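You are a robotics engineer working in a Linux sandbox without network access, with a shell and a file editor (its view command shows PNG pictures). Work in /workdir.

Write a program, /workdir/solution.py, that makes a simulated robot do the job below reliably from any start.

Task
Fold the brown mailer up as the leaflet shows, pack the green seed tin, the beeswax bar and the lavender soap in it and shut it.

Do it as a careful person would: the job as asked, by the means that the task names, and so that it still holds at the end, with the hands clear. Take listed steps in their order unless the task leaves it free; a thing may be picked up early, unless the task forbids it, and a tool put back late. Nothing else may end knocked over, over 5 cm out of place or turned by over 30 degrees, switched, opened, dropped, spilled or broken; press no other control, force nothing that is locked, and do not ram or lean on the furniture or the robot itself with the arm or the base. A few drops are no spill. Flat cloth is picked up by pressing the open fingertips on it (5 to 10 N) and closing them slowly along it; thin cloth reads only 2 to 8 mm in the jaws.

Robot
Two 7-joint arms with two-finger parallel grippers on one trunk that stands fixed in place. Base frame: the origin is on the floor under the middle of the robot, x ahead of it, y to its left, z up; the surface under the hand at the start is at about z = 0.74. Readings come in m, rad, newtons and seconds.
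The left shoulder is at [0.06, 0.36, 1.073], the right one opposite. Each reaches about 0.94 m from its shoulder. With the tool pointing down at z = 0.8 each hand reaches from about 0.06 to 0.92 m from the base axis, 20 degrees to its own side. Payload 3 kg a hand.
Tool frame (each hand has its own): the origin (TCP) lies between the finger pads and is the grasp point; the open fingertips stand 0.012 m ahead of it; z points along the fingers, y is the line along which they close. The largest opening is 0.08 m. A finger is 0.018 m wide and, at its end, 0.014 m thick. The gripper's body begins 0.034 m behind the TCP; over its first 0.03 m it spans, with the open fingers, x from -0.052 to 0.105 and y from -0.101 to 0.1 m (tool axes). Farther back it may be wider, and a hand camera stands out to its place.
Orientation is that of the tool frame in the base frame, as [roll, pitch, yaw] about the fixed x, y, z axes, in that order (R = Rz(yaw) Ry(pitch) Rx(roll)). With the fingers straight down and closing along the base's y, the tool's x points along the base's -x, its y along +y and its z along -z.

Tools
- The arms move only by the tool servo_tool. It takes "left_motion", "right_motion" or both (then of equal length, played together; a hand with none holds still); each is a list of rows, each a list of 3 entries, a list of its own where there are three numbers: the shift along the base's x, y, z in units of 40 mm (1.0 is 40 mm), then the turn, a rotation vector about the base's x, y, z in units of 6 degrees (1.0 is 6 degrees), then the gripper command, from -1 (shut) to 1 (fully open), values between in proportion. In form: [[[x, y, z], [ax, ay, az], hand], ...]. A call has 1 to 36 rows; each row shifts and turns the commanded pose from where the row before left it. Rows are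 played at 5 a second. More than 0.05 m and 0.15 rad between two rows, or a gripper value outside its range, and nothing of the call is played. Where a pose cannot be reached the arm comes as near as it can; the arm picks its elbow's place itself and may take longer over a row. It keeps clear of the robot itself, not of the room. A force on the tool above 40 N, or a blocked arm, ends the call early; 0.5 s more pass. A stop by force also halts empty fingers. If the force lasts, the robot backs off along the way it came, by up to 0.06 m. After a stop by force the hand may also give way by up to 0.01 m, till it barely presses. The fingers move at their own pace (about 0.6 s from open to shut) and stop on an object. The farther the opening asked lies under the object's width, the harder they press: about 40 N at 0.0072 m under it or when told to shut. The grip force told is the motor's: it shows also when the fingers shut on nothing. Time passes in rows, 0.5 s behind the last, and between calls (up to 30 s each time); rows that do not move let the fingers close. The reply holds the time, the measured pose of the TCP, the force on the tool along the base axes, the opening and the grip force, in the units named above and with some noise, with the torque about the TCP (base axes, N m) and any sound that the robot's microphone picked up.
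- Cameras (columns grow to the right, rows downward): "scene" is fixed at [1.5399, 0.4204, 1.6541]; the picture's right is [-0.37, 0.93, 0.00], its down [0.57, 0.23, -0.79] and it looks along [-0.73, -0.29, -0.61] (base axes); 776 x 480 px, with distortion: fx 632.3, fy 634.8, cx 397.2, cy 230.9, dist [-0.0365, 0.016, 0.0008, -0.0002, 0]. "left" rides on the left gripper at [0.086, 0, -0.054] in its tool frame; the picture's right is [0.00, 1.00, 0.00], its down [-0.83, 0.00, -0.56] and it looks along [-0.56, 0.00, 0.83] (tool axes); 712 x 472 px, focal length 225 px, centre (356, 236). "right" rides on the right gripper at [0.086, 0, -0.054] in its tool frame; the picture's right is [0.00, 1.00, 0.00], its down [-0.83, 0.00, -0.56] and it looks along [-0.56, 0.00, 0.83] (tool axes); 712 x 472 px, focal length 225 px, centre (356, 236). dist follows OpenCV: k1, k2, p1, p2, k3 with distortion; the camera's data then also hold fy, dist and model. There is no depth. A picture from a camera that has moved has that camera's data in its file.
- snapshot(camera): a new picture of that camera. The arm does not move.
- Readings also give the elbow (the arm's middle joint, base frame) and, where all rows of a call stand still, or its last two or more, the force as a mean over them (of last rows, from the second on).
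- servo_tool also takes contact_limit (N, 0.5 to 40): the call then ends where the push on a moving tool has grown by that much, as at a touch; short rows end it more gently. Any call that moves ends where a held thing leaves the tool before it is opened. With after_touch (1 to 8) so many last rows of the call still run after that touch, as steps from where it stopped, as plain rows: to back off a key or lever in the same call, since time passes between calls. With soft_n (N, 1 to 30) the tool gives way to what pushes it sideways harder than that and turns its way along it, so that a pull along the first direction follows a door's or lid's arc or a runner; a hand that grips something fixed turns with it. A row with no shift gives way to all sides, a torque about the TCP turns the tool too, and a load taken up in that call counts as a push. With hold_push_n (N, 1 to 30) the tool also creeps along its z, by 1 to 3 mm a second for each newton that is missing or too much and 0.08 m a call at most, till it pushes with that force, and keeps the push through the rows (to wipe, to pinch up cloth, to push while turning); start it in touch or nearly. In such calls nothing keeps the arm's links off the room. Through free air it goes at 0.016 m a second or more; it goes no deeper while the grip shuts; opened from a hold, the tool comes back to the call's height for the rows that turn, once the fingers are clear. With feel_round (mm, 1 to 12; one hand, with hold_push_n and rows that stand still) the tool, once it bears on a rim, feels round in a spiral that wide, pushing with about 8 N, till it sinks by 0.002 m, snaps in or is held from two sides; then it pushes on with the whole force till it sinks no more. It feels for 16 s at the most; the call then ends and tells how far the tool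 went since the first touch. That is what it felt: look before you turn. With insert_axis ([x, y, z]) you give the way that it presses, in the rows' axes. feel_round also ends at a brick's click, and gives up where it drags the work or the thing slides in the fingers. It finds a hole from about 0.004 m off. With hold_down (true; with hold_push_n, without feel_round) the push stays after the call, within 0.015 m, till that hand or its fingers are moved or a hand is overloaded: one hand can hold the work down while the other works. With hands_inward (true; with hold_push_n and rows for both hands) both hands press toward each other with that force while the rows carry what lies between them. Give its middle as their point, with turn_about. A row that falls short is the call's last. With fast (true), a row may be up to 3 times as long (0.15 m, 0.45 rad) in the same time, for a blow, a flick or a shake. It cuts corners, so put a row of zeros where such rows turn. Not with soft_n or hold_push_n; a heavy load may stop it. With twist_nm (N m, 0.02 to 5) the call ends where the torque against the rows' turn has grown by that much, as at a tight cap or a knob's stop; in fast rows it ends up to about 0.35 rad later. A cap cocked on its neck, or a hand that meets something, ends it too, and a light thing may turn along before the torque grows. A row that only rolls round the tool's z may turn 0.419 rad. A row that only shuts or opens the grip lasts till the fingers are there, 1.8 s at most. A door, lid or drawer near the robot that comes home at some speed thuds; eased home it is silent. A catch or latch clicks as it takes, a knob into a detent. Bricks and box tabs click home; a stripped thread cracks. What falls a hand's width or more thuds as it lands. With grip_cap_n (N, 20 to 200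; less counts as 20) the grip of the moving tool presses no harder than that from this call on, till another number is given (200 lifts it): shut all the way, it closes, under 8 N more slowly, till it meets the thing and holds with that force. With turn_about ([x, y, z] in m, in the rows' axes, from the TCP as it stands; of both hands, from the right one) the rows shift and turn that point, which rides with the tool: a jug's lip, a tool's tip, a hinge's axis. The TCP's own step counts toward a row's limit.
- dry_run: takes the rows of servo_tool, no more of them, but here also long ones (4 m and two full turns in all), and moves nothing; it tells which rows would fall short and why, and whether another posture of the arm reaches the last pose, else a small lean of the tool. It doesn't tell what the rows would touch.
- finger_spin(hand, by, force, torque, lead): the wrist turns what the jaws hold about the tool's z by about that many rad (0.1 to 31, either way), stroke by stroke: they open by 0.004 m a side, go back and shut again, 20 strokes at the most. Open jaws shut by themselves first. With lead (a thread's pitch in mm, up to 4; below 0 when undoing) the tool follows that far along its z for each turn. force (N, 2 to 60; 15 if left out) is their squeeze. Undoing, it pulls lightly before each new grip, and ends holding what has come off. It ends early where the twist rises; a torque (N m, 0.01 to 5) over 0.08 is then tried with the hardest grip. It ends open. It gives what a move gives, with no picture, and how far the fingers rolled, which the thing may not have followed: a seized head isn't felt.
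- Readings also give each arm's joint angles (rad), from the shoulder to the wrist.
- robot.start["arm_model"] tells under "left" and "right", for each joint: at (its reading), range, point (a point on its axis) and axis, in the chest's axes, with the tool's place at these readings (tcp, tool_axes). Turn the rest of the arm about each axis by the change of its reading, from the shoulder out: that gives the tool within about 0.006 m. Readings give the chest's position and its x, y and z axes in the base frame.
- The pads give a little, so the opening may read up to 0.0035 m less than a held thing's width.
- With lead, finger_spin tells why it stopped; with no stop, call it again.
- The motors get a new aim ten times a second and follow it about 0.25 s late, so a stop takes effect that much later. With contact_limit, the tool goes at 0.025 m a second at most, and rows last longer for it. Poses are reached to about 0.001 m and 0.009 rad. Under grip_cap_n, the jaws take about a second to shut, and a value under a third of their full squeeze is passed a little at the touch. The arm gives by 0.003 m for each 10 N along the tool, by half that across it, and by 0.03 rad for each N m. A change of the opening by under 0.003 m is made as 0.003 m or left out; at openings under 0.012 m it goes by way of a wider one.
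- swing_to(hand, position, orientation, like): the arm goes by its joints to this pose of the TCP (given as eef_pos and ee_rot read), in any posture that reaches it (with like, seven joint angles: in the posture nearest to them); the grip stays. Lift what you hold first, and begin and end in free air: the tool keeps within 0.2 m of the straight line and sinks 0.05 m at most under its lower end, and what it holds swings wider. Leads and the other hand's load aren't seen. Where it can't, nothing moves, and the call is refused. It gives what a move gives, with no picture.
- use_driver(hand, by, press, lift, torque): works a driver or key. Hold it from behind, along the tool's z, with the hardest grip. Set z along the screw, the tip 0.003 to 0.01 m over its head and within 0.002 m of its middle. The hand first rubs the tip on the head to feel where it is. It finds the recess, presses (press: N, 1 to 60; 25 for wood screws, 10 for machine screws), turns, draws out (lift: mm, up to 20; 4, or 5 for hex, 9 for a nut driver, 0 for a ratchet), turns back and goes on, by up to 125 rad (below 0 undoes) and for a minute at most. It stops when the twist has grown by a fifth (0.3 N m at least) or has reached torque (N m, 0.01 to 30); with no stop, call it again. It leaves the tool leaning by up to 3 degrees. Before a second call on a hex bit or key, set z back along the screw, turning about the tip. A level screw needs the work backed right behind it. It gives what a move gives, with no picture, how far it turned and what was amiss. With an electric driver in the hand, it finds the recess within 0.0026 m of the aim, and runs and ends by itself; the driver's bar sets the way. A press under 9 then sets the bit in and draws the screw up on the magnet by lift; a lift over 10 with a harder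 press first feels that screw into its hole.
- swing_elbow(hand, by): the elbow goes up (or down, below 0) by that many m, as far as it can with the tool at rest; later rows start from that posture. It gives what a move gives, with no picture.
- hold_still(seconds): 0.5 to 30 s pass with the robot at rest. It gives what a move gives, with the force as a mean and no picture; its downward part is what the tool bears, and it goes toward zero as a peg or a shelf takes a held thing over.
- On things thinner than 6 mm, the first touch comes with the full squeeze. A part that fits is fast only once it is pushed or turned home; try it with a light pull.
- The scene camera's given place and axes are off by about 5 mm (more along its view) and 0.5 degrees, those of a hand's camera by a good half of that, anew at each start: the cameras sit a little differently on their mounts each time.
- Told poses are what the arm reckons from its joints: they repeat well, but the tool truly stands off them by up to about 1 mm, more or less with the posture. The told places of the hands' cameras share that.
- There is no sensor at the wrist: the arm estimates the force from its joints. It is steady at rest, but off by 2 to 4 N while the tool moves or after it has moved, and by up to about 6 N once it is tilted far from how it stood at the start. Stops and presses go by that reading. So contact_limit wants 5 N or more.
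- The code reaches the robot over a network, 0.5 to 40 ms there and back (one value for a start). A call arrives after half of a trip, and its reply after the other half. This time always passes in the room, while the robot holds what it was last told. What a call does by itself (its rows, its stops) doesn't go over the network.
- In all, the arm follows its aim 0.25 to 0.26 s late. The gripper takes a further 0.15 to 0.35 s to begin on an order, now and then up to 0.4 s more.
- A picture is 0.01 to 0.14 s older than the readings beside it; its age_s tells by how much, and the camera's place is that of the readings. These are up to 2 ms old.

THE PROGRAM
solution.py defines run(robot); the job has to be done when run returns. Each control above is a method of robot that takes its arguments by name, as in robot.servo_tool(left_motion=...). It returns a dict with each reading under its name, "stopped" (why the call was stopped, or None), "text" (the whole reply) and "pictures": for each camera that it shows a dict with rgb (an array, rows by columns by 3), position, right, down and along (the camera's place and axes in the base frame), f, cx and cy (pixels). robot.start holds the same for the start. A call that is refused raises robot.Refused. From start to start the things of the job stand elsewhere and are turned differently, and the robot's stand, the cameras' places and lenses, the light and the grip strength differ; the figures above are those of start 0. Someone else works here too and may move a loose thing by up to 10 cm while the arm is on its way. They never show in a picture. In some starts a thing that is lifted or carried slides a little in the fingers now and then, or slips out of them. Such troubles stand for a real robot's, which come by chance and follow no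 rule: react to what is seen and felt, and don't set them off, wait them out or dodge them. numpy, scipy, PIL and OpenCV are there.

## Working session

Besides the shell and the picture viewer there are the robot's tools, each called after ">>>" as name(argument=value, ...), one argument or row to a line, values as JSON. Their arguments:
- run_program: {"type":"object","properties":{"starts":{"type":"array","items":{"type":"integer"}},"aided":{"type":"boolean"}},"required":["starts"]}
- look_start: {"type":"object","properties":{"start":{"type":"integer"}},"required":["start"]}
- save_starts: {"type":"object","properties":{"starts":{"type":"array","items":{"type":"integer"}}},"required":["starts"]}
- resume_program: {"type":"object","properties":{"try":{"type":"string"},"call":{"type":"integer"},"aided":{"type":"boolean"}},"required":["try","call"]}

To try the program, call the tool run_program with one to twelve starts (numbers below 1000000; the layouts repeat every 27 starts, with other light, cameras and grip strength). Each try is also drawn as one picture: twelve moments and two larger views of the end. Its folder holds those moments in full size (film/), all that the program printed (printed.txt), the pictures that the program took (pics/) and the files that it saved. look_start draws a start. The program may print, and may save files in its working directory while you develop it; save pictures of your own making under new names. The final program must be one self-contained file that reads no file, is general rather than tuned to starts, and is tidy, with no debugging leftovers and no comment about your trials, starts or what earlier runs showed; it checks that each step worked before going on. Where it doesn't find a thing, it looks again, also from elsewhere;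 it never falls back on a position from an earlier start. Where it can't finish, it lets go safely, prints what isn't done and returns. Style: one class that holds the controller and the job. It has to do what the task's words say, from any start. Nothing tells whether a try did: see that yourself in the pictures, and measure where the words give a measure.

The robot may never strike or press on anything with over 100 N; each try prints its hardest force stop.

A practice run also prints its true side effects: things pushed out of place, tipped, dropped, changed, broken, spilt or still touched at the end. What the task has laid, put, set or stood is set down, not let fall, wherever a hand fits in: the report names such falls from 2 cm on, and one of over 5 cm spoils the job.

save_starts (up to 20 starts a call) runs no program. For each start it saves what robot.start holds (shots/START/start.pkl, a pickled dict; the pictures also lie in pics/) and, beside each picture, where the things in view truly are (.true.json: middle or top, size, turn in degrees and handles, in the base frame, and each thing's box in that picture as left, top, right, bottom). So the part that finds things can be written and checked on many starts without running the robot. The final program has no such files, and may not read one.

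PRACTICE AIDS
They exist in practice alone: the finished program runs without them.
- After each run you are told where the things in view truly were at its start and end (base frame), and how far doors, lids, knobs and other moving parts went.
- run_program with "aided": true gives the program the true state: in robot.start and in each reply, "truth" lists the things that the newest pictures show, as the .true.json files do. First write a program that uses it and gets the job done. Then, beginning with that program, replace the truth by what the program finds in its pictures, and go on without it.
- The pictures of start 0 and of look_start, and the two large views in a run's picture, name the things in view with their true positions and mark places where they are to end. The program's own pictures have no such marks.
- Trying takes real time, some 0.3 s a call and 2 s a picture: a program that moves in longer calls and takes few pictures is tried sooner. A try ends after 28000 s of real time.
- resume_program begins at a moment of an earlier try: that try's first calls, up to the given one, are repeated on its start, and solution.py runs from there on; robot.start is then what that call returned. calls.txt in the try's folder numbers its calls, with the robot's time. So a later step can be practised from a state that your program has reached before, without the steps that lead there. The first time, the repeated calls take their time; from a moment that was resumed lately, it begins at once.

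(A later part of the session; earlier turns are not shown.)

```bash
cd /workdir; cat src/b_core.py
```

```text
class MailerJob:
    def __init__(self, robot):
        self.robot = robot
        self.reply = robot.start
        self.limits = np.array(robot.start["arm_model"]["left"]["range"]).T
        self.aim = {hand: self.pose(hand) for hand in HANDS}
        self.gap = {hand: self.opening(hand) for hand in HANDS}
        self.mounts = {camera: np.zeros(6) for camera in ("scene",) + HANDS}
        self.wood = {camera: np.zeros(3) for camera in self.mounts}
        self.state = np.zeros(3 + len(CREASES))
        self.goods = {}
        self.stowed = set()
        self.locked = set()
        self.balked = set()
        self.clicks = 0
        self.held = self.pressing = self.work_place = self.certainty = None
        self.leaflet = self.support = self.bare = self.siding = None
        self.clutter = np.full(GRID.shape[:2], np.inf)

    # ------------------------------------------------------------------ readings

    def heed(self, reply):
        """Count the clicks that the robot has heard, and keep the readings of a reply that has any."""
        self.clicks += bool(re.search("heard:.*click", reply["text"]))
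        if "left_eef_pos" in reply:
            self.reply = reply
        return reply

    def pose(self, hand):
        axes = Rotation.from_euler("xyz", self.reply[hand + "_ee_rot"]).as_matrix()
        return np.array(self.reply[hand + "_eef_pos"]) * 1000 - TABLE * UP + TIP * axes[:, 2], axes

    def joints(self, hand):
        return np.array(self.reply[hand + "_joint angles"])

    def opening(self, hand):
        return self.reply[hand + "_finger_gap"] * 1000

    @property
    def centre(self):
        return np.array([*self.state[:2], 0.0])

    @property
    def yaw(self):
        return self.state[2]

    def angle(self, crease):
        return self.state[3 + CREASES.index(crease)]

    def expect(self, angles):
        for crease, angle in angles.items():
            self.state[3 + CREASES.index(crease)] = angle

    def world(self, pose):
        """A pose given about the mailer, in the world."""
        spin = turn(z=self.yaw)
        return (self.centre + spin @ pose[0], spin @ pose[1], *pose[2:])

    def local(self, point):
        return (point - self.centre) @ turn(z=self.yaw)

    def footprint(self, *place):
        """The cells that the flat blank covers, as it lies or at another place and turn."""
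        return self.stencil([panel[3] for panel in PANELS.values()], *place or (self.centre, self.yaw))

    def folded(self):
        """For each panel, the turn and shift that take it from the flat blank to its place in the world."""
        places = {"floor": (turn(z=self.yaw), self.centre)}
        for crease, angle in zip(CREASES, self.state[3:]):
            parent, point, way, _ = PANELS[crease]
            spin, shift = places[parent]
            fold, point = turn(way[1] * angle, -way[0] * angle), np.array([*point, 1.5])
            places[crease] = spin @ fold, shift + spin @ (point - fold @ point)
        return places

    def rims(self):
        return np.hstack([RIMS[name] @ spin.T + shift for name, (spin, shift) in self.folded().items()])

    def card_points(self):
        """World points along the rims of all panels."""
        return np.vstack([RIMS[name][0, RIMS[name][0, :, 2] > 0] @ spin.T + shift for name, (spin, shift) in self.folded().items()])

    # ------------------------------------------------------------------ the arms' shape

    @staticmethod
    def chain(hand, joints):
        """The frames of the seven links and of the fingertips."""
        frame = np.eye(4)
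        frame[:3, 3] = SHOULDER[hand]
        frames = []
        for (a, d, twist), angle in zip(LINKS, SENSE[hand] * joints + (0, 0, 0, 0, 0, np.pi, 0)):
            c, s, ct, st = np.cos(angle), np.sin(angle), 1 - abs(twist) / 90, twist / 90
            frame = frame @ [[c, -s, 0, a], [s * ct, c * ct, -st, -st * d], [s * st, c * st, ct, ct * d], [0, 0, 0, 1]]
            frames.append(frame)
        return np.array(frames + [frame @ [[-1, 0, 0, 0], [0, -1, 0, 0], [0, 0, 1, WRIST], [0, 0, 0, 1]]])

    @staticmethod
    def hand_spheres(gap=0.0):
        """Spheres (x, y, z, radius) about the fingertips that cover fingers, gripper, camera and wrist."""
        body = [(0, y, z, 22) for y in np.linspace(-80, 80, 7) for z in (-68, -100)]
        fingers = [(0, side * (gap / 2 + radius * 0.85), z, radius)
                   for side in (-1, 1) for z, radius in ((-8, 8), (-21, 10), (-36, 13))]
        camera = [(95, 0, -80, 21), (60, 0, -98, 12), (-42, -8, -62, 11), (-42, 8, -62, 11), (-42, 0, -82, 13)]
        return np.array(body + fingers + camera + [(0, 0, z, 45) for z in (-150, -190, -230, -265)])

    def hand_at(self, tip, axes, gap=0.0):
        balls = self.hand_spheres(gap)
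        return np.c_[tip + balls[:, :3] @ axes.T, balls[:, 3]]

    def spheres(self, hand, joints, gap=0.0):
        """World spheres that cover a whole arm; the left arm is the right one's mirror image."""
        side = 1 if hand == "right" else -1
        frames = self.chain(hand, joints)
        links = {
            2: [(0, 0, z, 62) for z in (-220, -165, -110, -50)],
            3: [(0, 0, z, 62) for z in (-60, 0, 60)],
            4: [(0, 0, z, 60) for z in (-310, -260, -210)] + [(0, side * 78, z, 35) for z in (-200, -150, -100, -50)]
               + [(0, side * 75, 0, 52)],
            5: [(0, 0, 0, 52), (45, 20, 0, 52)],
            7: self.hand_spheres(gap),
        }
        return np.vstack([np.c_[np.array(balls)[:, :3] @ frames[link, :3, :3].T + frames[link, :3, 3], np.array(balls)[:, 3]]
                          for link, balls in links.items()])

    def solve(self, hand, pose, joints, rounds=40):
        """Joints that reach a pose by least steps, as the robot's own controller takes them, and the miss."""
        for _ in range(rounds):
            frames = self.chain(hand, joints)
            tip = frames[7, :3, 3]
            error = np.r_[pose[0] - tip, 3.5 * turn_between(frames[7, :3, :3], pose[1])]
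            miss = np.linalg.norm(error)
            if miss < 0.5:
                break
            axes = frames[:7, :3, 2] * SENSE[hand][:, None]
            rates = np.c_[np.cross(axes, tip - frames[:7, :3, 3]), 200 * axes].T
            step = rates.T @ np.linalg.solve(rates @ rates.T + 100 * np.eye(6), error * min(1, 80 / miss))
            joints = np.clip(joints + step, *self.limits)
        return joints, miss

    @staticmethod
    def spare_reach(hand, tips, axes):
        """How much farther from the shoulder the wrist could be with the fingertips at these places."""
        wrist = tips - WRIST * axes[:, 2] - SHOULDER[hand]
        along = wrist @ axes[:, 2]
        across = np.linalg.norm(wrist - along[..., None] * axes[:, 2], axis=-1)
        return 719 - np.hypot(along, across - 88)

    def room(self, points, but=()):
        """How far world points are from the leaflet, the clutter and the loose goods."""
        room = np.maximum(self.at(self.clutter, points), points[..., 2] - CLUTTER)
        if self.leaflet:
            width, depth, height = LEAFLET
            x, y, z = np.moveaxis((points - self.leaflet[0]) @ turn(z=self.leaflet[1]), -1, 0)
            face = (z * depth - y * height) / np.hypot(depth, height)
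            room = np.minimum(room, np.max([np.abs(x) - width / 2, face, z - height, y - depth - 50], 0))
        for name, (centre, yaw) in self.goods.items():
            if name not in (*but, self.held):
                beyond = np.abs((points - centre) @ turn(z=yaw)) - np.multiply(GOODS[name][0], (0.5, 0.5, 1))
                room = np.minimum(room, np.linalg.norm(beyond.clip(0), axis=-1))
        return room

    def hand_room(self, tips, axes, gap=0.0, but=()):
        """The room round a hand with its fingertips at each of these places."""
        balls = self.hand_spheres(gap)
        return (self.room(np.asarray(tips)[..., None, :] + balls[:, :3] @ axes.T, but) - balls[:, 3]).min(-1)

    @staticmethod
    def apart(these, those):
        """For each of these spheres, its distance from the nearest of those."""
        return (np.linalg.norm(these[:, None, :3] - those[:, :3], axis=2) - those[:, 3]).min(1) - these[:, 3]

    def fixtures(self, hand):
        """Spheres over both shoulders' columns, the other shoulder and the mailer."""
        columns = [(*SHOULDER[side][:2], z, 70) for side in HANDS for z in (20, 100, 180)] + [(*SHOULDER[OTHER[hand]], 90)]
        card = self.card_points()
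        return np.vstack([columns, np.c_[card, np.full(len(card), 4)]])

    def surroundings(self, hand):
        other = OTHER[hand]
        return np.vstack([self.spheres(other, self.joints(other), self.gap[other]), self.fixtures(hand)])

    def clearance(self, balls, around):
        """How far an arm, beyond its shoulder, is from anything else, and its forearm from folding onto it."""
        others = np.minimum(self.apart(balls, around), np.minimum(self.room(balls[:, :3]), balls[:, 2]) - balls[:, 3])
        return min(others[2:].min(), 2 * (self.apart(balls[10:15], balls[:3]).min() - 48))

    @staticmethod
    def narrow(room):
        return max(0, 50 - room) ** 2 / 10

    def follow(self, hand, joints, way, around):
        """What it costs to servo through poses from these joints, and the arm's spheres at each of them."""
        path, misses = [], []
        for pose in way:
            joints, miss = self.solve(hand, pose, joints, 15)
            path.append(joints)
            misses.append(miss)
        path, shapes = np.array(path), np.array([self.spheres(hand, joints, self.gap[hand]) for joints in path])
        cramped = max(0, 28 - 100 * np.abs(path[:, None] - self.limits).min())
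        inward, stretch = max(0, -path[:, 2].min()), max(0, 1.05 - path[:, 3].min())
        room = min(self.clearance(balls[:ARM], around) for balls in shapes)
        return 30 * max(misses) + cramped ** 2 / 8 + 80 * inward ** 2 + 500 * stretch ** 2 + self.narrow(room), shapes

    def postures(self, hand, way, around):
        """Postures in which to begin a way, the plainest first: cost, joints and the spheres along the way."""
        heading = np.radians(bearing(way[0][0] - SHOULDER[hand])) * SENSE[hand][0]
        middle = self.limits[:, 6].mean()
        for wrist, swivel in itertools.product((0, 2, -2), (0, 0.7, -0.7, 1.4)):
            seed = np.array([heading - 0.8 * swivel, 0.3 + 0.4 * abs(swivel), swivel, 1.9, wrist, 0.9, 0])
            seed[6] = np.radians(bearing(way[0][1][:, 0] @ self.chain(hand, seed)[7, :3, :3])) * SENSE[hand][6]
            seed[6] = np.clip((seed[6] - middle + np.pi) % (2 * np.pi) - np.pi + middle, *self.limits[:, 6])
            joints, _ = self.solve(hand, way[0], seed)
            cost, shapes = self.follow(hand, joints, way, around)
            cost += 8 * abs(swivel) + 3 * abs(wrist) + np.abs(joints - self.joints(hand)).max()
            yield cost, joints, shapes

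    def effort(self, hand, way):
        """The cost of a way in its best posture, with the other arm out of the way."""
        return min(option[0] for option in self.postures(hand, way, self.fixtures(hand)))

    def posture(self, hand, way, partner=()):
        """The cost and the joints of the best posture for a way that leaves room for the other hand's coming one."""
        other = OTHER[hand]
        partners = list(self.postures(other, partner, self.fixtures(other))) if partner else []
        options = []
        for cost, joints, mine in self.postures(hand, way, self.fixtures(hand) if partner else self.surroundings(hand)):
            cost += min([more + self.narrow(min(self.apart(np.vstack(these[:, :ARM]), np.vstack(those)).min()
                                                for these, those in ((mine, theirs), (theirs, mine))))
                         for more, _, theirs in partners], default=0)
            options.append((cost, joints))
            if cost < 8:
                break
        return min(options, key=lambda option: option[0])

    # ------------------------------------------------------------------ moving

    def move(self, left=(), right=(), step=30.0, sweep=7.0, retries=2, **options):
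        """Servo through world poses, both hands in time. Returns why the robot stopped early, if it did."""
        ways = {hand: way for hand, way in zip(HANDS, (left, right)) if len(way)}
        rows, heading = {hand: [] for hand in ways}, []
        for index in range(max(map(len, ways.values()))):
            legs = {}
            for hand, way in ways.items():
                (was, were), (tip, axes, *gap) = self.aim[hand], way[min(index, len(way) - 1)]
                legs[hand] = tip - was - TIP * (axes - were)[:, 2], turn_between(were, axes)
                self.aim[hand], self.gap[hand] = (np.array(tip, float), axes), gap[0] if gap else self.gap[hand]
            size = max(max(np.linalg.norm(shift) / step, np.linalg.norm(spin) / sweep) for shift, spin in legs.values())
            count = int(size + 0.999) or 1
            heading += [index] * count
            for hand, (shift, spin) in legs.items():
                jaws = min(self.gap[hand] / 40 - 1, 1)
                rows[hand] += [[(shift / count / 40).tolist(), (spin / count / 6).tolist(), jaws]] * count
        for first in range(0, len(heading), 36):
            self.heed(self.robot.servo_tool(**{hand + "_motion": rows[hand][first:first + 36] for hand in rows}, **options))
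            stop, aims = self.reply["stopped"], dict(self.aim)
            if not stop and "out of reach" in self.reply["text"]:
                self.aim.update({hand: self.pose(hand) for hand in ways})
                if max(np.linalg.norm(self.aim[hand][0] - aims[hand][0]) for hand in ways) > 6:
                    raise ValueError("a pose is out of reach")
                break
            if not stop:
                continue
            touched = "as much as was asked" in stop or "left the tool" in stop
            self.aim.update({hand: self.pose(hand) for hand in (ways if touched else HANDS)})
            if touched:
                return stop
            snagged = re.search(rf"row (\d+) \({self.pressing} hand\)", stop)
            if not snagged or not retries:
                raise RuntimeError(stop)
            if self.pressing not in ways:
                self.go(self.pressing, aims[self.pressing], step=4, retries=0)
            index = heading[min(first + int(snagged[1]), len(heading)) - 1]
            return self.move(left[index:] or left[-1:], right[index:] or right[-1:], step, sweep, retries - 1, **options)
        for hand in ways:
            if np.linalg.norm(self.pose(hand)[0] - self.aim[hand][0]) > 16:
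                raise RuntimeError(f"the {hand} hand is held back")
        return None

    def go(self, hand, *way, **options):
        return self.move(**{hand: way}, **options)

    def work(self, hand, *way, **options):
        """Servo through poses given about the mailer."""
        return self.go(hand, *map(self.world, way), **options)

    def shift(self, hand, by=(0, 0, 0), back=0.0, **options):
        """Move a hand by a world vector and back along its fingers."""
        tip, axes = self.aim[hand]
        return self.go(hand, (tip + by - back * axes[:, 2], axes), **options)

    def rise(self, hand, height):
        """Go straight up, or as far up as the arm can."""
            return self.shift(hand, height * UP, step=18)

    def grip(self, hand, gap, force=200):
        self.go(hand, (*self.aim[hand], gap), grip_cap_n=force)

    def wait(self, seconds):
        if self.heed(self.robot.hold_still(seconds=seconds))["stopped"]:
            raise RuntimeError(self.reply["stopped"])

    def press(self, hand, force, axes=None):
        """Press the fingertips straight down on flat card, by aiming so far under it that the arm gives."""
        tip, were = self.aim[hand]
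        self.pressing = hand
        for _ in range(2):
            level = min(self.pose(hand)[0][2], 5.5)
            self.go(hand, (np.array([*tip[:2], level - force / STIFFNESS]), were if axes is None else axes), step=4, sweep=3)
        if self.pose(hand)[0][2] > 10:
            raise RuntimeError(f"the {hand} hand is not pressing on flat card")

    def lift_off(self, height):
        """Raise the hand that presses on the card."""
        tip, axes = self.aim[self.pressing]
        self.go(self.pressing, (np.array([*tip[:2], 10]), axes), (np.array([*tip[:2], 10 + height]), axes), step=12)
        self.pressing = None

    def let_go(self, hand, gap=30, back=50):
        """Open and draw back; shutting the jaws there tells whether the card has clung to a finger."""
        tip, axes = self.aim[hand]
        for _ in range(4):
            self.grip(hand, gap)
            self.go(hand, *[(tip - distance * axes[:, 2], axes) for distance in (4, 10, 18, 28, back)], step=16)
            self.grip(hand, 0, 20)
            if self.opening(hand) < 1.2:
                return
            self.go(hand, (tip, axes), step=8, contact_limit=8)
        raise RuntimeError(f"the card clings to the {hand} hand")

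    def routes(self, hand, way, partner=()):
        """Free swings to the first of these world poses, in the posture that suits them all: both ends, and the joints."""
        around = self.surroundings(hand)
        goal = self.posture(hand, way, partner)[1]

        def room_at(joints):
            return self.clearance(self.spheres(hand, joints, self.gap[hand]), around)

        def climb(pose, joints, height):
            path, strain, rise = [joints], 0, max(0, height - pose[0][2])
            for _ in range(int(rise / 20)):
                joints, miss = self.solve(hand, raised(pose, 20), joints)
                if miss > 1:
                    break
                strain = max(strain, np.abs(joints - path[-1]).max() - 0.14)
                pose = raised(pose, 20)
                path.append(joints)
            return pose[:2], path[-1], path[:0:-2], strain

        least, others = min(0, room_at(self.joints(hand))), []
        for heights in ((0, 0), (150, 0), (150, 150), (260, 0), (0, 260), (260, 260), (350, 350), (450, 450)):
            ends, (start, end), climbs, strains = zip(*map(climb, (self.aim[hand], way[0]), (self.joints(hand), goal), heights))
            swing = np.linspace(start, end, 14)[1:-1]
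            room = min(map(room_at, itertools.chain(swing, *climbs)))
            tips, line = np.array([self.chain(hand, joints)[7, :3, 3] for joints in swing]), np.linspace(ends[0][0], ends[1][0], 20)
            if tips[:, 2].min() < line[:, 2].min() - 35 or np.linalg.norm(tips[:, None] - line, axis=2).min(1).max() > 180:
                room = min(room, line[:, 2].min() - 50 - LEAFLET[2])  # the robot will find a way of its own
            if room >= 25 and not any(strains):
                yield ends, end
            elif room >= least:
                others.append((100 * sum(strains) - min(room, 25), ends, end))
        yield from (route[1:] for route in sorted(others, key=lambda route: route[0]))

    def travel(self, hand, *way, partner=(), yielding=False):
        """Swing to the first of these world poses. Where no way is free, the arm unfolds, or the other one yields if it is idle."""
        for (start, (tip, axes)), joints in self.routes(hand, way, partner):
            try:
                if np.linalg.norm(start[0] - self.aim[hand][0]) > 1:
                    self.go(hand, start, step=40)
                position = ((tip - TIP * axes[:, 2] + TABLE * UP) / 1000).tolist()
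                orientation = Rotation.from_matrix(axes).as_euler("xyz").tolist()
                self.heed(self.robot.swing_to(hand=hand, position=position, orientation=orientation, like=joints.tolist()))
            except (ValueError, self.robot.Refused):
                continue
            if self.reply["stopped"]:
                raise RuntimeError(self.reply["stopped"])
            self.aim[hand] = self.pose(hand)
            if np.linalg.norm(tip - way[0][0]) > 1 or way[0][2:] not in ((), (self.gap[hand],)):
                self.go(hand, way[0], step=40)
            return
        other, outward = OTHER[hand], (self.aim[hand][0] - SHOULDER[hand]) * (1, 1, 0)
        if np.linalg.norm(outward) < 320:
            self.shift(hand, outward * (360 / np.linalg.norm(outward) - 1))
        elif yielding or self.aim[other][0][2] < 200:
            raise RuntimeError(f"no free way for the {hand} hand")
        else:
            self.travel(other, (np.array([420, 480 * SIDE[other], 400]), down(110 * SIDE[other])), yielding=True)
            yielding = True
        self.travel(hand, *way, partner=partner, yielding=yielding)

    def come(self, hand, *way, partner=()):
        """Travel to the first of these poses about the mailer."""
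        self.travel(hand, *map(self.world, way), partner=[self.world(pose) for pose in partner])

    def make_way(self, hand, *places):
        """Take the other hand well out of the way of this one's work, which may lead to these places."""
        other = OTHER[hand]
        self.park(other, least=max([350, *(SIDE[other] * place[1] + 230 for place in places)]))

    def park(self, *hands, least=-np.inf):
        """Take hands up and aside, with their cameras on the mailer."""
        for hand in sorted(hands, key=lambda hand: (self.aim[hand][0][2] > 300, -self.aim[hand][0][2])):
            side = SIDE[hand]
            y = side * max(side * self.centre[1] + 200, least)
            tip, axes = np.array([np.clip(self.centre[0] - 60, 440, 520), y, 315]), down(110 * side, 18 * side)
            if np.linalg.norm(tip - self.aim[hand][0]) > 40 or np.linalg.norm(turn_between(self.aim[hand][1], axes)) > 10:
                self.travel(hand, (tip, axes))
```

```bash
cd /workdir; grep -l "FAILED locking\|ok locking .* tries [2-9]" runs/*/log.txt | tail -30; for r in $(grep -l "FAILED locking\|ok locking .* tries [2-9]" runs/0[6-8]*/log.txt); do echo $r; grep -E "^-- locking|^== (ok|FAILED) locking|^TROUBLE" $r | sed -e 's/tinX.*//' | cut -c1-200; done | tail -70
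```

```text
runs/071_start6/log.txt
runs/074_start0/log.txt
runs/077_start62/log.txt
runs/082_start116/log.txt
runs/085_start0/log.txt
runs/071_start6/log.txt
TROUBLE RuntimeError('the left hand fell short') move:409<go:413<travel:493<park:523<pick:966<clear_table:1007
TROUBLE RuntimeError('stopped in row 21 (right hand): the force on the tool passed its limit at 54 N (the readings are from after the stop); the commanded pose is now the measured one') move:402<go:41
-- locking a side wall: fw=88 bw=89 lid=-28 rfe=95 rbe=92 lfe=89 lbe=89 low=90 lwt=92 liw=88 x=614 y=95 yaw=-92 est [613.7  96.3 -92.   87.2  88.3 -29.2 -11.7  93.9  91.    0.4   6.7  -5.8   1.   84.4
-- locking a side wall: fw=88 bw=89 lid=-28 rfe=95 rbe=92 lfe=89 lbe=90 low=90 lwt=91 liw=88 x=615 y=94 yaw=-94 est [613.9  94.5 -93.4  87.8  88.  -28.9 -10.5  94.6  91.   -0.2   7.   -5.3   1.5  90. 
== ok locking a side wall tries 2 real 446s
-- locking a side wall: fw=89 bw=89 lid=-28 rfe=89 rbe=89 row=90 rwt=91 riw=88 lfe=89 lbe=89 low=90 lwt=91 liw=88 x=615 y=95 yaw=-93 est [613.6  95.5 -92.3  89.1  88.1 -27.9 -13.9  90.   90.   90.   9
== ok locking a side wall tries 1 real 195s
runs/074_start0/log.txt
TROUBLE RuntimeError('stopped in row 7 (left hand): the held thing left the tool; the commanded pose is now the measured one') still_held:1027<clear_table:1053
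TROUBLE RuntimeError('stopped in row 24 (right hand): the held thing left the tool; the commanded pose is now the measured one') still_held:1027<clear_table:1053
TROUBLE RuntimeError('stopped in row 11 (left hand): the force on the tool passed its limit at 40 N (the readings are from after the stop); the commanded pose is now the measured one') move:420<go:431
-- locking a side wall: fw=88 bw=88 lid=-22 rfe=97 rbe=98 lfe=89 lbe=89 low=90 lwt=93 liw=86 x=616 y=74 yaw=-92 
== ok locking a side wall tries 1 real 260s
TROUBLE RuntimeError('stopped in row 1 (left hand): the force on the tool passed its limit at 40 N (the readings are from after the stop); the commanded pose is now the measured one') move:420<go:431<
-- locking a side wall: fw=89 bw=89 lid=-22 rfe=90 rbe=90 row=90 rwt=73 riw=108 lfe=89 lbe=89 low=90 lwt=93 liw=86 x=616 y=75 yaw=-92 
-- locking a side wall: fw=90 bw=89 lid=-22 rfe=90 rbe=90 row=90 rwt=70 riw=108 lfe=89 lbe=89 low=90 lwt=93 liw=86 x=616 y=75 yaw=-92 
-- locking a side wall: fw=91 bw=89 lid=-22 rfe=90 rbe=90 row=90 rwt=91 riw=89 lfe=89 lbe=89 low=90 lwt=93 liw=86 x=614 y=75 yaw=-92 
== ok locking a side wall tries 3 real 416s
runs/077_start62/log.txt
TROUBLE RuntimeError('stopped in row 6 (right hand): the force on the tool passed its limit at 40 N (the readings are from after the stop); the commanded pose is now the measured one') move:422<go:433
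-- locking a side wall: fw=88 bw=88 lid=-23 rfe=97 rbe=98 lfe=89 lbe=89 low=90 lwt=93 liw=86 x=616 y=183 yaw=-91 
== ok locking a side wall tries 1 real 290s
-- locking a side wall: fw=89 bw=89 lid=-23 rfe=90 rbe=90 row=90 rwt=70 riw=108 lfe=89 lbe=89 low=90 lwt=93 liw=86 x=617 y=183 yaw=-90 
-- locking a side wall: fw=89 bw=89 lid=-23 rfe=90 rbe=90 row=90 rwt=88 riw=91 lfe=89 lbe=89 low=90 lwt=93 liw=86 x=618 y=184 yaw=-89 
== ok locking a side wall tries 2 real 310s
runs/082_start116/log.txt
TROUBLE RuntimeError('the jaws missed the card') take_hold:1273<roll_side:1626
-- locking the right wall: fw=12 x=402 y=120 yaw=-18 
== FAILED locking the right wall tries 2 real 43s
runs/085_start0/log.txt
-- locking the left wall: fw=88 bw=88 lid=-21 rfe=97 rbe=96 lfe=90 lbe=90 low=90 lwt=93 liw=86 x=614 y=69 yaw=-93 
== ok locking the left wall tries 1 real 234s
TROUBLE RuntimeError('stopped in row 1 (left hand): the force on the tool passed its limit at 59 N (the readings are from after the stop); the commanded pose is now the measured one') move:422<go:433<
-- locking the right wall: fw=89 bw=89 lid=-21 rfe=89 rbe=89 row=88 rwt=98 riw=36 lfe=90 lbe=89 low=90 lwt=93 liw=87 x=615 y=72 yaw=-92 
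TROUBLE RuntimeError('stopped in row 4 (right hand): the force on the tool passed its limit at 40 N (the readings are from after the stop); the commanded pose is now the measured one') move:422<go:433
-- locking the right wall: fw=90 bw=89 lid=-21 rfe=89 rbe=89 row=81 rwt=84 riw=17 lfe=90 lbe=89 low=90 lwt=93 liw=87 x=614 y=70 yaw=-91 
TROUBLE RuntimeError('stopped in row 4 (right hand): the force on the tool passed its limit at 42 N (the readings are from after the stop); the commanded pose is now the measured one') move:422<go:433
-- locking the right wall: fw=90 bw=89 lid=-21 rfe=89 rbe=89 row=81 rwt=83 riw=17 lfe=90 lbe=89 low=90 lwt=93 liw=87 x=614 y=71 yaw=-91 
== FAILED locking the right wall tries 4 real 252s
```

```bash
cd /workdir; cat src/g_main.py; cat dev_tail.py
```

```text
    def survey(self):
        """Find the blank, the leaflet and the goods, and calibrate the cameras on the blank."""
        self.move(*[[raised(self.aim[hand], max(0, 330 - self.aim[hand][0][2]))] for hand in HANDS], step=40)
        views = self.snap("scene", *HANDS)
        for apart in (0, 260, 380):
            if apart:
                views += self.look_from(480, 0, apart, 135)
            if self.find_blank(views):
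                break
        else:
            raise RuntimeError("the blank is not to be seen")
        x, y, _ = self.world((PIVOT, np.eye(3)))[0]
        views += self.look_from(max(x - 190, 380), y, 190, 135) + self.look_from(min(x + 50, 660), y, 190, 45)
        self.calibrate(views)
        covered = self.map_table(views)
        self.goods = {name: self.seek_good(name, views) for name in GOODS}
        self.map_clutter(covered)
        self.plan_work()

    def recover(self, creases):
        """After a mishap, put down what is held, get both hands clear and look afresh."""
        if self.reply["stopped"]:
            self.aim = {hand: self.pose(hand) for hand in HANDS}
        self.pressing = None
        self.move(*[[self.pose(hand)] for hand in HANDS], step=4)
        self.wait(1)
        low = sorted((hand for hand in HANDS if self.aim[hand][0][2] < 200), key=lambda hand: -self.aim[hand][0][2])
        for hand in low:
                if self.held and self.opening(hand) > 25 and self.gap[hand] == 0:
                    self.set_down(hand)
                else:
                    self.let_go(hand, max(self.gap[hand], self.opening(hand) + 16 * (self.opening(hand) > 1)), 80)
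        if self.siding is None:
            return
        for hand in low:
            self.rise(hand, 130)
        self.review(*creases)
        if self.held:
            self.goods[self.held], self.held = self.seek_good(self.held, self.snap("scene", *HANDS)), None

    @staticmethod
    def tried(name, action):
        try:
            action()
        except Exception as trouble:
            print(f"{name}: {trouble}")
            return False
        return True

    def attempt(self, name, work, done, creases):
        """Do a step until it is seen to be done; whatever goes wrong, get clear before the next try."""
        for _ in range(6):
            if not any(self.tried(name, action) for action in [work] + [partial(self.recover, creases)] * 4):
                return False
            if done():
                return True
        return False

    def run(self):
        steps = list(self.steps())
        for index, step in enumerate(steps):
            if not self.attempt(*step):
                print("Not done: " + ", ".join(name for name, *_ in steps[index:]))
                return
        print("The mailer is folded, packed and shut.")


def run(robot):
    MailerJob(robot).run()


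# ======================================================================= development harness
import builtins, pickle, time, os, traceback, glob
np.set_printoptions(precision=1, suppress=True, linewidth=220)
NAMES = {"front": "front wall", "back": "back wall", "lid": "lid", "tuck": "tuck flap"}
for _s, _w in ((1, "right"), (-1, "left")):
    for _k, _n in (("front ear", "front ear"), ("back ear", "back ear"), ("outer", "outer wall"), ("top", "wall top"), ("inner", "inner wall"), ("wing", "lid wing")):
        NAMES[_k, _s] = f"{_w} {_n}"
SHORT = {k: "".join(w[0] for w in n.split()) if n != "lid" else n for k, n in NAMES.items()}
def log(*a):
    with open("log.txt", "a") as f: builtins.print(*a, file=f)
def where():
    f = sys._getframe(); o = []
    while f:
        if f.f_code.co_name in vars(MailerJob) and f.f_code.co_name not in ("move", "go", "work", "come", "attempt", "run", "shift", "snap", "track"): o.append(f"{f.f_code.co_name}:{f.f_lineno}")
        f = f.f_back
    return "<".join(o[:3])
class Proxy:
    def __init__(s, robot):
        s.r = robot; s.start = robot.start; s.Refused = robot.Refused; s.n = 0; s.T = {}; s.job = None; s.take(robot.start); s.pics = []
    def take(s, o):
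        for t in o.get("truth") or []: s.T[t["name"]] = t
    def __getattr__(s, name):
        def call(**kw):
            try: o = getattr(s.r, name)(**kw)
            except s.Refused as e:
                s.n += 1; log(s.n, "REFUSED", name, str(e)[:200], where()); raise
            s.n += 1; s.take(o); j = s.job
            if name == "snapshot": s.pics.append((kw["camera"], o["pictures"][kw["camera"]])); return o
            old, j.reply = j.reply, o
            hands = [h for h in HANDS if h + "_motion" in kw or kw.get("hand") == h or name == "servo_tool" and j.pressing == h and o["stopped"]] or HANDS
            txt = " | ".join(f"{h[0]} {j.local(j.pose(h)[0])} e{j.local(j.pose(h)[0]) - j.local(j.aim[h][0]) if name != 'swing_to' else ''} F{np.array(o[h + '_wrist_force']) @ turn(z=j.yaw)} g{j.opening(h):.1f}" for h in hands)
            j.reply = old
            extra = [l for l in o["text"].split("\n") if "heard" in l or "out of reach" in l]
            if "roll_side" in where() and len(hands) == 1 and j.pose(hands[0])[0][2] < 64:
                o_, t_, i_ = (s.T.get(f"brown mailer {hands[0]} {n}", {"now": 0})["now"] for n in ("outer wall", "wall top", "inner wall"))
                if i_ > 55: extra.append(f"[o{o_} t{t_} i{i_} x{93.3 + 58 * cos(o_) + 6.9 * cos(o_ + t_) + 59.4 * cos(o_ + t_ + i_):.2f} z{1.5 + 58 * sin(o_) + 6.9 * sin(o_ + t_) + 56.4 * sin(o_ + t_ + i_):.2f}]")
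            log(f"  {s.n} {o['clock']:.0f}s {where()} {txt} {s.brief()}", *extra, "STOP " + o["stopped"][:110] if o["stopped"] else "")
            return o
        return call
    last = {}
    def brief(s, full=False):
        if "brown mailer" not in s.T: return ""
        m = s.T["brown mailer"]; now = {SHORT[k]: s.T["brown mailer " + n]["now"] for k, n in NAMES.items() if "brown mailer " + n in s.T}
        now.update(x=m["centre"][0] * 1000, y=m["centre"][1] * 1000, yaw=m["yaw"], tilt=m["tilt"])
        for k, t in s.T.items():
            if k in GOODS or k == "mailer leaflet": now.update({k.split()[-1] + "X": t["centre"][0] * 1000, k.split()[-1] + "Y": t["centre"][1] * 1000})
        ch = {k: v for k, v in now.items() if abs(v - s.last.get(k, 0)) > 1.4 or full and abs(v) > 1.4}; s.last = {**s.last, **ch}
        return " ".join(f"{k}={v:.0f}" for k, v in ch.items())
class Dev(MailerJob):
    def true_state(s):
        T = s.robot.T; st = s.state.copy()
        if "brown mailer" in T:
            m = T["brown mailer"]; st[:3] = *np.array(m["centre"][:2]) * 1000, s.yaw + wrap(m["yaw"] - s.yaw)
            piv = [(T["brown mailer " + NAMES[k]]["pivot"], PANELS[k][1]) for k in ("front", "back", ("outer", 1), ("outer", -1)) if "brown mailer " + NAMES[k] in T]
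            if len(piv) == 4 and m["tilt"] < 2:
                W, L = (np.array([p[i][:2] for p in piv], float) for i in (0, 1)); W *= 1000
                st[:2] = (W.mean(0) * 4 + st[:2]) / 5; W -= W.mean(0)
                st[2] += 0.6 * wrap(np.degrees(np.arctan2((L[:, 0] * W[:, 1] - L[:, 1] * W[:, 0]).sum(), (L * W).sum())) - st[2])
        for i, k in enumerate(CREASES):
            if "brown mailer " + NAMES[k] in T: st[3 + i] = T["brown mailer " + NAMES[k]]["now"]
        return st
    def dump(s, kind, **more):
        r = s.robot; pics, r.pics = r.pics, []
        keep = {k: v for k, v in s.reply.items() if k.startswith(("left", "right"))}
        for _, p in pics: p["jpg"] = cv2.imencode(".jpg", p["rgb"][..., ::-1], [1, 98, cv2.IMWRITE_JPEG_SAMPLING_FACTOR, cv2.IMWRITE_JPEG_SAMPLING_FACTOR_444])[1]
        pickle.dump(dict(kind=kind, where=where(), pics=[(c, {k: v for k, v in p.items() if k != "rgb"}) for c, p in pics], reply=keep, state=s.state.copy(),
                         true=s.true_state(), T=dict(r.T), goods=dict(s.goods), locked=set(s.locked), certainty=s.certainty, held=s.held, mounts=dict(s.mounts), wood=dict(s.wood), **more), open(f"d{r.n + s.base:04}_{kind}.pkl", "wb"))
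    def true_good(s, name):
        t = s.robot.T[name]; return np.array([t["centre"][0] * 1000, t["centre"][1] * 1000, t['foot_top_z'][0] * 1000 - TABLE]), t["yaw"]
    def view(s, camera, picture):
        v = super().view(camera, picture)
        if s.siding is None: s.surveyed.append((camera, picture, {k: v for k, v in s.reply.items() if k.startswith(("left", "right"))}))
        return v
    def calibrate(s, views):
        pickle.dump(dict(views=s.surveyed, state=s.state.copy(), true=s.true_state(), T=dict(s.robot.T)), open("survey.pkl", "wb")); s.robot.pics = []
        super().calibrate(views); log("  CALIB", *s.mounts.values(), "err", (s.state - s.true_state())[:3], "scores", np.array([s.agreement([v], 0.8)[0] for v in views]))
    def good_err(s, name, seen):
        return f"ERR {seen[0] - s.true_good(name)[0]} {wrap(2 * (seen[1] - s.true_good(name)[1])) / 2:.0f} t{s.robot.T[name]['tilt']}" if name in s.robot.T else ""
    def seek_good(s, name, views):
        seen = super().seek_good(name, views); log(f"  {s.robot.n} SEEK {name} {seen[0]} {seen[1]:.0f} {s.good_err(name, seen)}")
        if s.siding is not None: s.dump("seek", name=name)
        return seen
    def plan_work(s):
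        super().plan_work(); l = s.robot.T.get("mailer leaflet"); log("  PLAN", s.work_place, "from", s.state[:3], "leaflet", s.leaflet, *(("err", (s.leaflet[0] - np.array(l["centre"]) * 1000) @ turn(z=s.leaflet[1]) + (0, 96.5, 0)) if l and s.leaflet else ()))
    def track(s, views, creases):
        s.dump("look", creases=creases); was = s.state.copy(); true = s.true_state(); t = time.time()
        s.fits = []
        try: super().track(views, creases)
        finally:
            if "track" in TRUTH: s.state = true
            log(f"  {s.robot.n} LOOK {where()} {time.time() - t:.0f}s", [round(f[0]) for f in s.fits], f"moved {(s.state - was)[:3]}", " ".join(f"{SHORT[k]}={s.angle(k):.0f}" for k in creases if abs(s.angle(k)) > 3),
                *(("ERR", (s.state - true)[:3], " ".join(f"{SHORT[k]}={e:.0f}" for k, e in zip(CREASES, (s.state - true)[3:]) if abs(e) > 3.5)) if s.robot.T else ()))
    def agreement(s, views, scale, *a):
        v = super().agreement(views, scale, *a)
        if scale == 0.8 and hasattr(s, "fits"): s.fits.append((v[0], s.state.copy()))
        return v
    def look_at_good(s, name, hand):
        was = dict(s.goods)
        try: d = super().look_at_good(name, hand)
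        finally: s.dump("good", name=name, hand=hand, was=was)
        log(f"  {s.robot.n} GOOD {name} {s.goods[name][0]} {s.goods[name][1]:.0f} moved {d:.1f} {s.good_err(name, s.goods[name])}"); return d
    def recover(s, creases):
        try: super().recover(creases)
        except Exception as e: log("TROUBLE in recover", repr(e)[:200], "<".join(f"{f.name}:{f.lineno}" for f in traceback.extract_tb(e.__traceback__)[:0:-1])); raise
    def attempt(s, name, work, done, creases):
        s.index += 1
        if s.index < s.first: return True
        if s.index > LAST: return False
        keep = {k: v for k, v in vars(s).items() if k not in ("robot", "reply", "surveyed", "first", "base")}
        pickle.dump((keep, s.robot.T, s.robot.n + s.base), open(f"step{s.index:02}.pkl", "wb"))
        t = time.time(); log(f"== step {s.index} {name} at call {s.robot.n + s.base}")
        tries = [0]
        def logged():
            tries[0] += 1
            if tries[0] > TRIES: raise SystemExit
            try: work()
            except Exception as e: log("TROUBLE", repr(e)[:200], "<".join(f"{f.name}:{f.lineno}" for f in traceback.extract_tb(e.__traceback__)[:0:-1])); raise
            finally: log(f"-- {name}: {s.robot.brief(True)} est {s.state}")
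        try: ok = super().attempt(name, logged, done, creases)
        except SystemExit: ok = False
        log(f"== {'ok' if ok else 'FAILED'} {name} tries {tries[0]} real {time.time() - t:.0f}s"); return ok
import sys
def run(robot):
    p = Proxy(robot); j = Dev(p); p.job = j; j.surveyed = []; j.index = -1; j.first = 0; j.base = 0
    if RESUME:
        keep, T, j.base = pickle.load(open(f"/workdir/runs/{RESUME[0]}/step{RESUME[1]:02}.pkl", "rb")); vars(j).update(keep); p.T = {**T, **p.T}
        j.first, j.index = RESUME[1], -1; j.pressing = None; j.aim = {h: j.pose(h) for h in HANDS}; j.gap = {h: j.opening(h) for h in HANDS}; j.state = j.true_state(); j.look()
    try: j.run()
    except Exception: log(traceback.format_exc()); raise
```

```bash
cd /workdir; grep -n -B6 -A12 "row 1 (left hand): the force" runs/074_start0/log.txt | cut -c1-250 | head -50; echo; grep -h "STOP stopped.*force on the tool" runs/07[3-8]*/log.txt runs/08[45]*/log.txt | sed -E 's/^ *[0-9]+ [0-9]+s ([^ ]+) .*STOP stopped in (row [0-9]+ \([a-z]+ hand\)).* at ([0-9]+) N.*/\1 \2 \3/' | sed -E 's/:[0-9]+//g' | sort | uniq -c | sort -rn | head -50
```

```text
395-  446 750s insist:1605<roll_side:1580<tried:1777 r [84.2 -0.8 21.4] e[-0.8 -0.8  0.4] F[-1.7 -0.4  1.5] g31.9 rfe=94 riw=56 
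396-  447 752s grip:448<roll_side:1581<tried:1777 r [84.4 -0.7 21.6] e[-0.6 -0.7  0.6] F[ 0.3 -0.2  1.5] g23.1 rfe=90 rbe=90 riw=62 
397-  448 752s insist:1605<roll_side:1580<tried:1777 r [86.2 -1.9 21.7] e[-2.3 -1.9  0.7] F[-3.5  0.2  2.1] g23.0 row=89 
398-  449 754s grip:448<roll_side:1581<tried:1777 r [88.1 -1.2 22.3] e[-0.4 -1.2  1.3] F[0.6 0.6 3.4] g15.7 rwt=76 riw=95 
399-  450 754s insist:1605<roll_side:1582<tried:1777 r [89.4 -0.9 20.4] e[-1.1 -0.9 -0.6] F[-0.2 -0.2  1.8] g14.7 rwt=70 riw=105 STOP stopped in row 1 (right hand): the held thing left the tool; the commanded pose is now the measured one
400-  451 755s insist:1605<roll_side:1582<tried:1777 r [90.3 -0.8 20.1] e[-0.2 -0.8 -0.9] F[-0.6 -0.8  1.6] g14.8  
401:  452 756s grip:448<roll_side:1583<tried:1777 r [90.5 -0.4 21.4] e[ 0.  -0.4  0.4] F[ 0.4 -0.8  1.9] g9.2 rwt=73 riw=108 STOP stopped in row 1 (left hand): the force on the tool passed its limit at 40 N (the readings are from after the 
402:TROUBLE RuntimeError('stopped in row 1 (left hand): the force on the tool passed its limit at 40 N (the readings are from after the stop); the commanded pose is now the measured one') move:420<go:431<grip:448<roll_side:1583
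403--- locking a side wall: fw=89 bw=89 lid=-22 rfe=90 rbe=90 row=90 rwt=73 riw=108 lfe=89 lbe=89 low=90 lwt=93 liw=86 x=616 y=75 yaw=-92 tinX=294 tinY=-58 barX=337 barY=-140 soapX=295 soapY=110 leafletX=482 leafletY=-362 est [616.5  75.3 -91.9  89.7
404-  453 757s recover:1756<recover:1899<tried:1777 l [-56.3 -51.7  38.9] e[0. 0. 0.] F[-0.3 -0.8  1.5] g2.9 | r [90.5 -0.4 21.3] e[-0.  -0.  -0.1] F[ 0.3 -1.3  1.9] g9.2  
405-  454 758s wait:451<recover:1757<recover:1899 l [-56.4 -51.8  38.9] e[-0. -0. -0.] F[-0.5 -1.   1.6] g2.9 | r [90.5 -0.4 21.3] e[-0.  -0.  -0.1] F[ 0.7 -1.3  1.9] g9.2  
406-  455 759s grip:448<let_go:474<recover:1764 l [-56.4 -51.8  38.9] e[-0. -0. -0.] F[-0.7 -0.6  1.1] g18.9  
407-  456 761s let_go:475<recover:1764<recover:1899 l [-96.9 -53.1 107.3] e[-0.4 -0.1 -0.7] F[0.9 0.3 1.1] g18.9  
408-  457 763s grip:448<let_go:476<recover:1764 l [-96.8 -53.1 107.5] e[-0.3 -0.  -0.5] F[0.7 0.5 1.1] g0.0  
409-  458 764s grip:448<let_go:474<recover:1764 r [90.5 -0.4 21.3] e[-0.  -0.  -0.1] F[ 0.7 -1.3  1.9] g25.3 rwt=70 
410-  459 766s let_go:475<recover:1764<recover:1899 r [ 90.6  -0.7 101.1] e[-0.  -0.3 -0.3] F[ 2.  -0.1 -0.4] g25.3  
411-  460 768s grip:448<let_go:476<recover:1764 r [ 90.6  -0.8 101.2] e[-0.  -0.4 -0.2] F[ 1.9 -0.1 -0.3] g0.0  
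412-  461 770s rise:445<recover:1768<recover:1899 l [-96.7 -53.2 237.1] e[-0.2 -0.2 -0.9] F[-0.4  0.3  0.2] g0.0  
413-  462 772s rise:445<recover:1768<recover:1899 r [ 90.4  -0.7 230.7] e[-0.2 -0.3 -0.7] F[ 1.  -0.6  1.1] g0.0  
414-  463 774s travel:521<park:553<recover:1769 l [-196.6 -103.2  314.5] e F[0.3 0.6 0.7] g0.0  

      7 lift_off<fold_walls<tried row 2 (right hand) 40
      6 fold_walls<tried row 25 (right hand) 40
      5 rub_front_up<fold_front<tried row 19 (left hand) 40
      5 fold_walls<tried row 26 (right hand) 40
      2 rub_front_up<fold_front<tried row 4 (left hand) 40
      2 rub_front_up<fold_front<tried row 2 (left hand) 40
      2 fold_walls<tried row 27 (right hand) 40
      2 fold_front<tried row 15 (left hand) 40
      1 rub_front_up<fold_front<tried row 3 (left hand) 40
      1 rub_front_up<fold_front<tried row 18 (left hand) 40
      1 rub_front_up<fold_front<tried row 17 (left hand) 40
      1 rub_front_up<fold_front<tried row 16 (left hand) 40
      1 recover<recover<tried row 1 (left hand) 40
      1 push_round<lay_out<tried row 9 (left hand) 51
      1 push_round<lay_out<tried row 9 (left hand) 46
      1 push_round<lay_out<tried row 8 (left hand) 40
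      1 push_round<lay_out<tried row 3 (left hand) 40
      1 push_round<lay_out<tried row 24 (left hand) 40
      1 push_round<lay_out<tried row 20 (right hand) 40
      1 push_round<lay_out<tried row 20 (left hand) 55
      1 push_round<lay_out<tried row 14 (left hand) 40
      1 push_round<lay_out<tried row 11 (left hand) 40
      1 push_round<lay_out<tried row 10 (left hand) 53
      1 push_round<lay_out row 23 (left hand) 40
      1 pick<put_in<pack row 4 (left hand) 40
      1 insist<roll_side<tried row 4 (right hand) 42
      1 insist<roll_side<tried row 4 (right hand) 40
      1 grip<take_hold<crease_back row 1 (right hand) 40
      1 grip<roll_side<tried row 1 (left hand) 59
      1 grip<roll_side<tried row 1 (left hand) 40
      1 fold_walls<tried row 5 (right hand) 40
      1 fold_walls<tried row 24 (right hand) 40
      1 fold_walls<tried row 22 (right hand) 40
      1 fold_walls<tried row 19 (right hand) 59
      1 fold_walls<tried row 19 (right hand) 43
      1 fold_walls<tried row 19 (right hand) 41
      1 fold_walls<tried row 18 (right hand) 45
      1 fold_front<tried row 3 (left hand) 40
      1 fold_front<tried row 16 (left hand) 40
      1 fold_front row 19 (left hand) 40
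      1 fold_front row 14 (left hand) 40
      1 crease_back<tried row 6 (right hand) 40
      1 crease_back<tried row 14 (right hand) 40
      1 carry<settle<shut row 26 (right hand) 40
      1   97 128s set_down<clear_table<tried r [223.7 330.1   8.4] e[-0.3  0.4  2.3] F[-0.7  0.6  1.1] g33.5  STOP stopped in row 4 (right hand): the force on the tool changed by as much as was asked; the commanded pose now l
      1   94 109s set_down<clear_table r [ 360.6 -208.6    6.4] e[0.1 0.1 2.4] F[-1.   0.4  0.2] g39.5  STOP stopped in row 4 (right hand): the force on the tool changed by as much as was asked; the commanded pose now l
      1   91 126s set_down<clear_table<tried l [-186.6   40.3   12.7] e[-0.3  0.2  5.7] F[ 0.8 -0.3  2.5] g60.3  STOP stopped in row 4 (left hand): the force on the tool changed by as much as was asked; the commanded pose now li
      1   88 120s set_down<clear_table l [-189.8   36.    11.9] e[-1.  -0.6  4.9] F[-0.8 -1.   1.5] g60.5  STOP stopped in row 4 (left hand): the force on the tool changed by as much as was asked; the commanded pose now li
      1   85 117s set_down<clear_table<tried l [-187.7   37.2   11.5] e[ 0.4 -0.2  4.4] F[-1.8 -1.2  1.2] g60.8  STOP stopped in row 4 (left hand): the force on the tool changed by as much as was asked; the commanded pose now li
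      1   84 116s set_down<clear_table<tried r [306.4 102.8   6.3] e[ 0.1 -0.2  2.3] F[1.1 1.6 2. ] g33.3  STOP stopped in row 4 (right hand): the force on the tool changed by as much as was asked; the commanded pose now l
```

```bash
cd /workdir; ls runs/085_start0/ runs/085_start0/film | head -60; cat runs/079*/printed.txt runs/080*/printed.txt | cut -c1-200 | sort | uniq -c | sort -rn
```

```text
runs/085_start0/:
calls.txt
d0016_good.pkl
d0018_good.pkl
d0020_good.pkl
d0027_good.pkl
d0031_good.pkl
d0033_good.pkl
d0035_good.pkl
d0042_good.pkl
d0045_good.pkl
d0047_good.pkl
d0049_good.pkl
d0056_good.pkl
d0059_good.pkl
d0061_good.pkl
d0063_good.pkl
d0070_good.pkl
d0075_look.pkl
d0080_look.pkl
d0086_look.pkl
d0090_look.pkl
d0098_look.pkl
d0107_look.pkl
d0114_look.pkl
d0118_look.pkl
d0126_look.pkl
d0130_look.pkl
d0137_look.pkl
d0144_look.pkl
d0153_look.pkl
d0159_look.pkl
d0163_look.pkl
d0170_look.pkl
d0179_look.pkl
d0190_look.pkl
d0194_look.pkl
d0202_look.pkl
d0220_look.pkl
d0224_look.pkl
d0248_look.pkl
d0254_look.pkl
d0267_look.pkl
d0272_look.pkl
d0279_look.pkl
d0295_look.pkl
d0300_look.pkl
d0309_look.pkl
d0325_look.pkl
d0330_look.pkl
d0347_look.pkl
d0386_look.pkl
d0391_look.pkl
d0398_look.pkl
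d0426_look.pkl
d0431_look.pkl
d0456_look.pkl
d0461_look.pkl
d0486_look.pkl
film
     19 The mailer is folded, packed and shut.
      3 making room: stopped in row 4 (left hand): the force on the tool passed its limit at 40 N (the readings are from after the stop); the commanded pose is now the measured one
      2 packing the green seed tin: stopped in row 4 (left hand): the held thing left the tool; the commanded pose is now the measured one
      2 making room: the beeswax bar slipped out of the jaws
      1 packing the beeswax bar: stopped in row 4 (right hand): the held thing left the tool; the commanded pose is now the measured one
      1 making room: stopped in row 4 (left hand): the held thing left the tool; the commanded pose is now the measured one
      1 laying the blank out: stopped in row 4 (left hand): the force on the tool passed its limit at 45 N (the readings are from after the stop); the commanded pose is now the measured one
      1 Not done: locking the right wall, folding the right wing, folding the left wing, folding the tuck flap, packing the green seed tin, packing the beeswax bar, packing the lavender soap, shutting the lid
```

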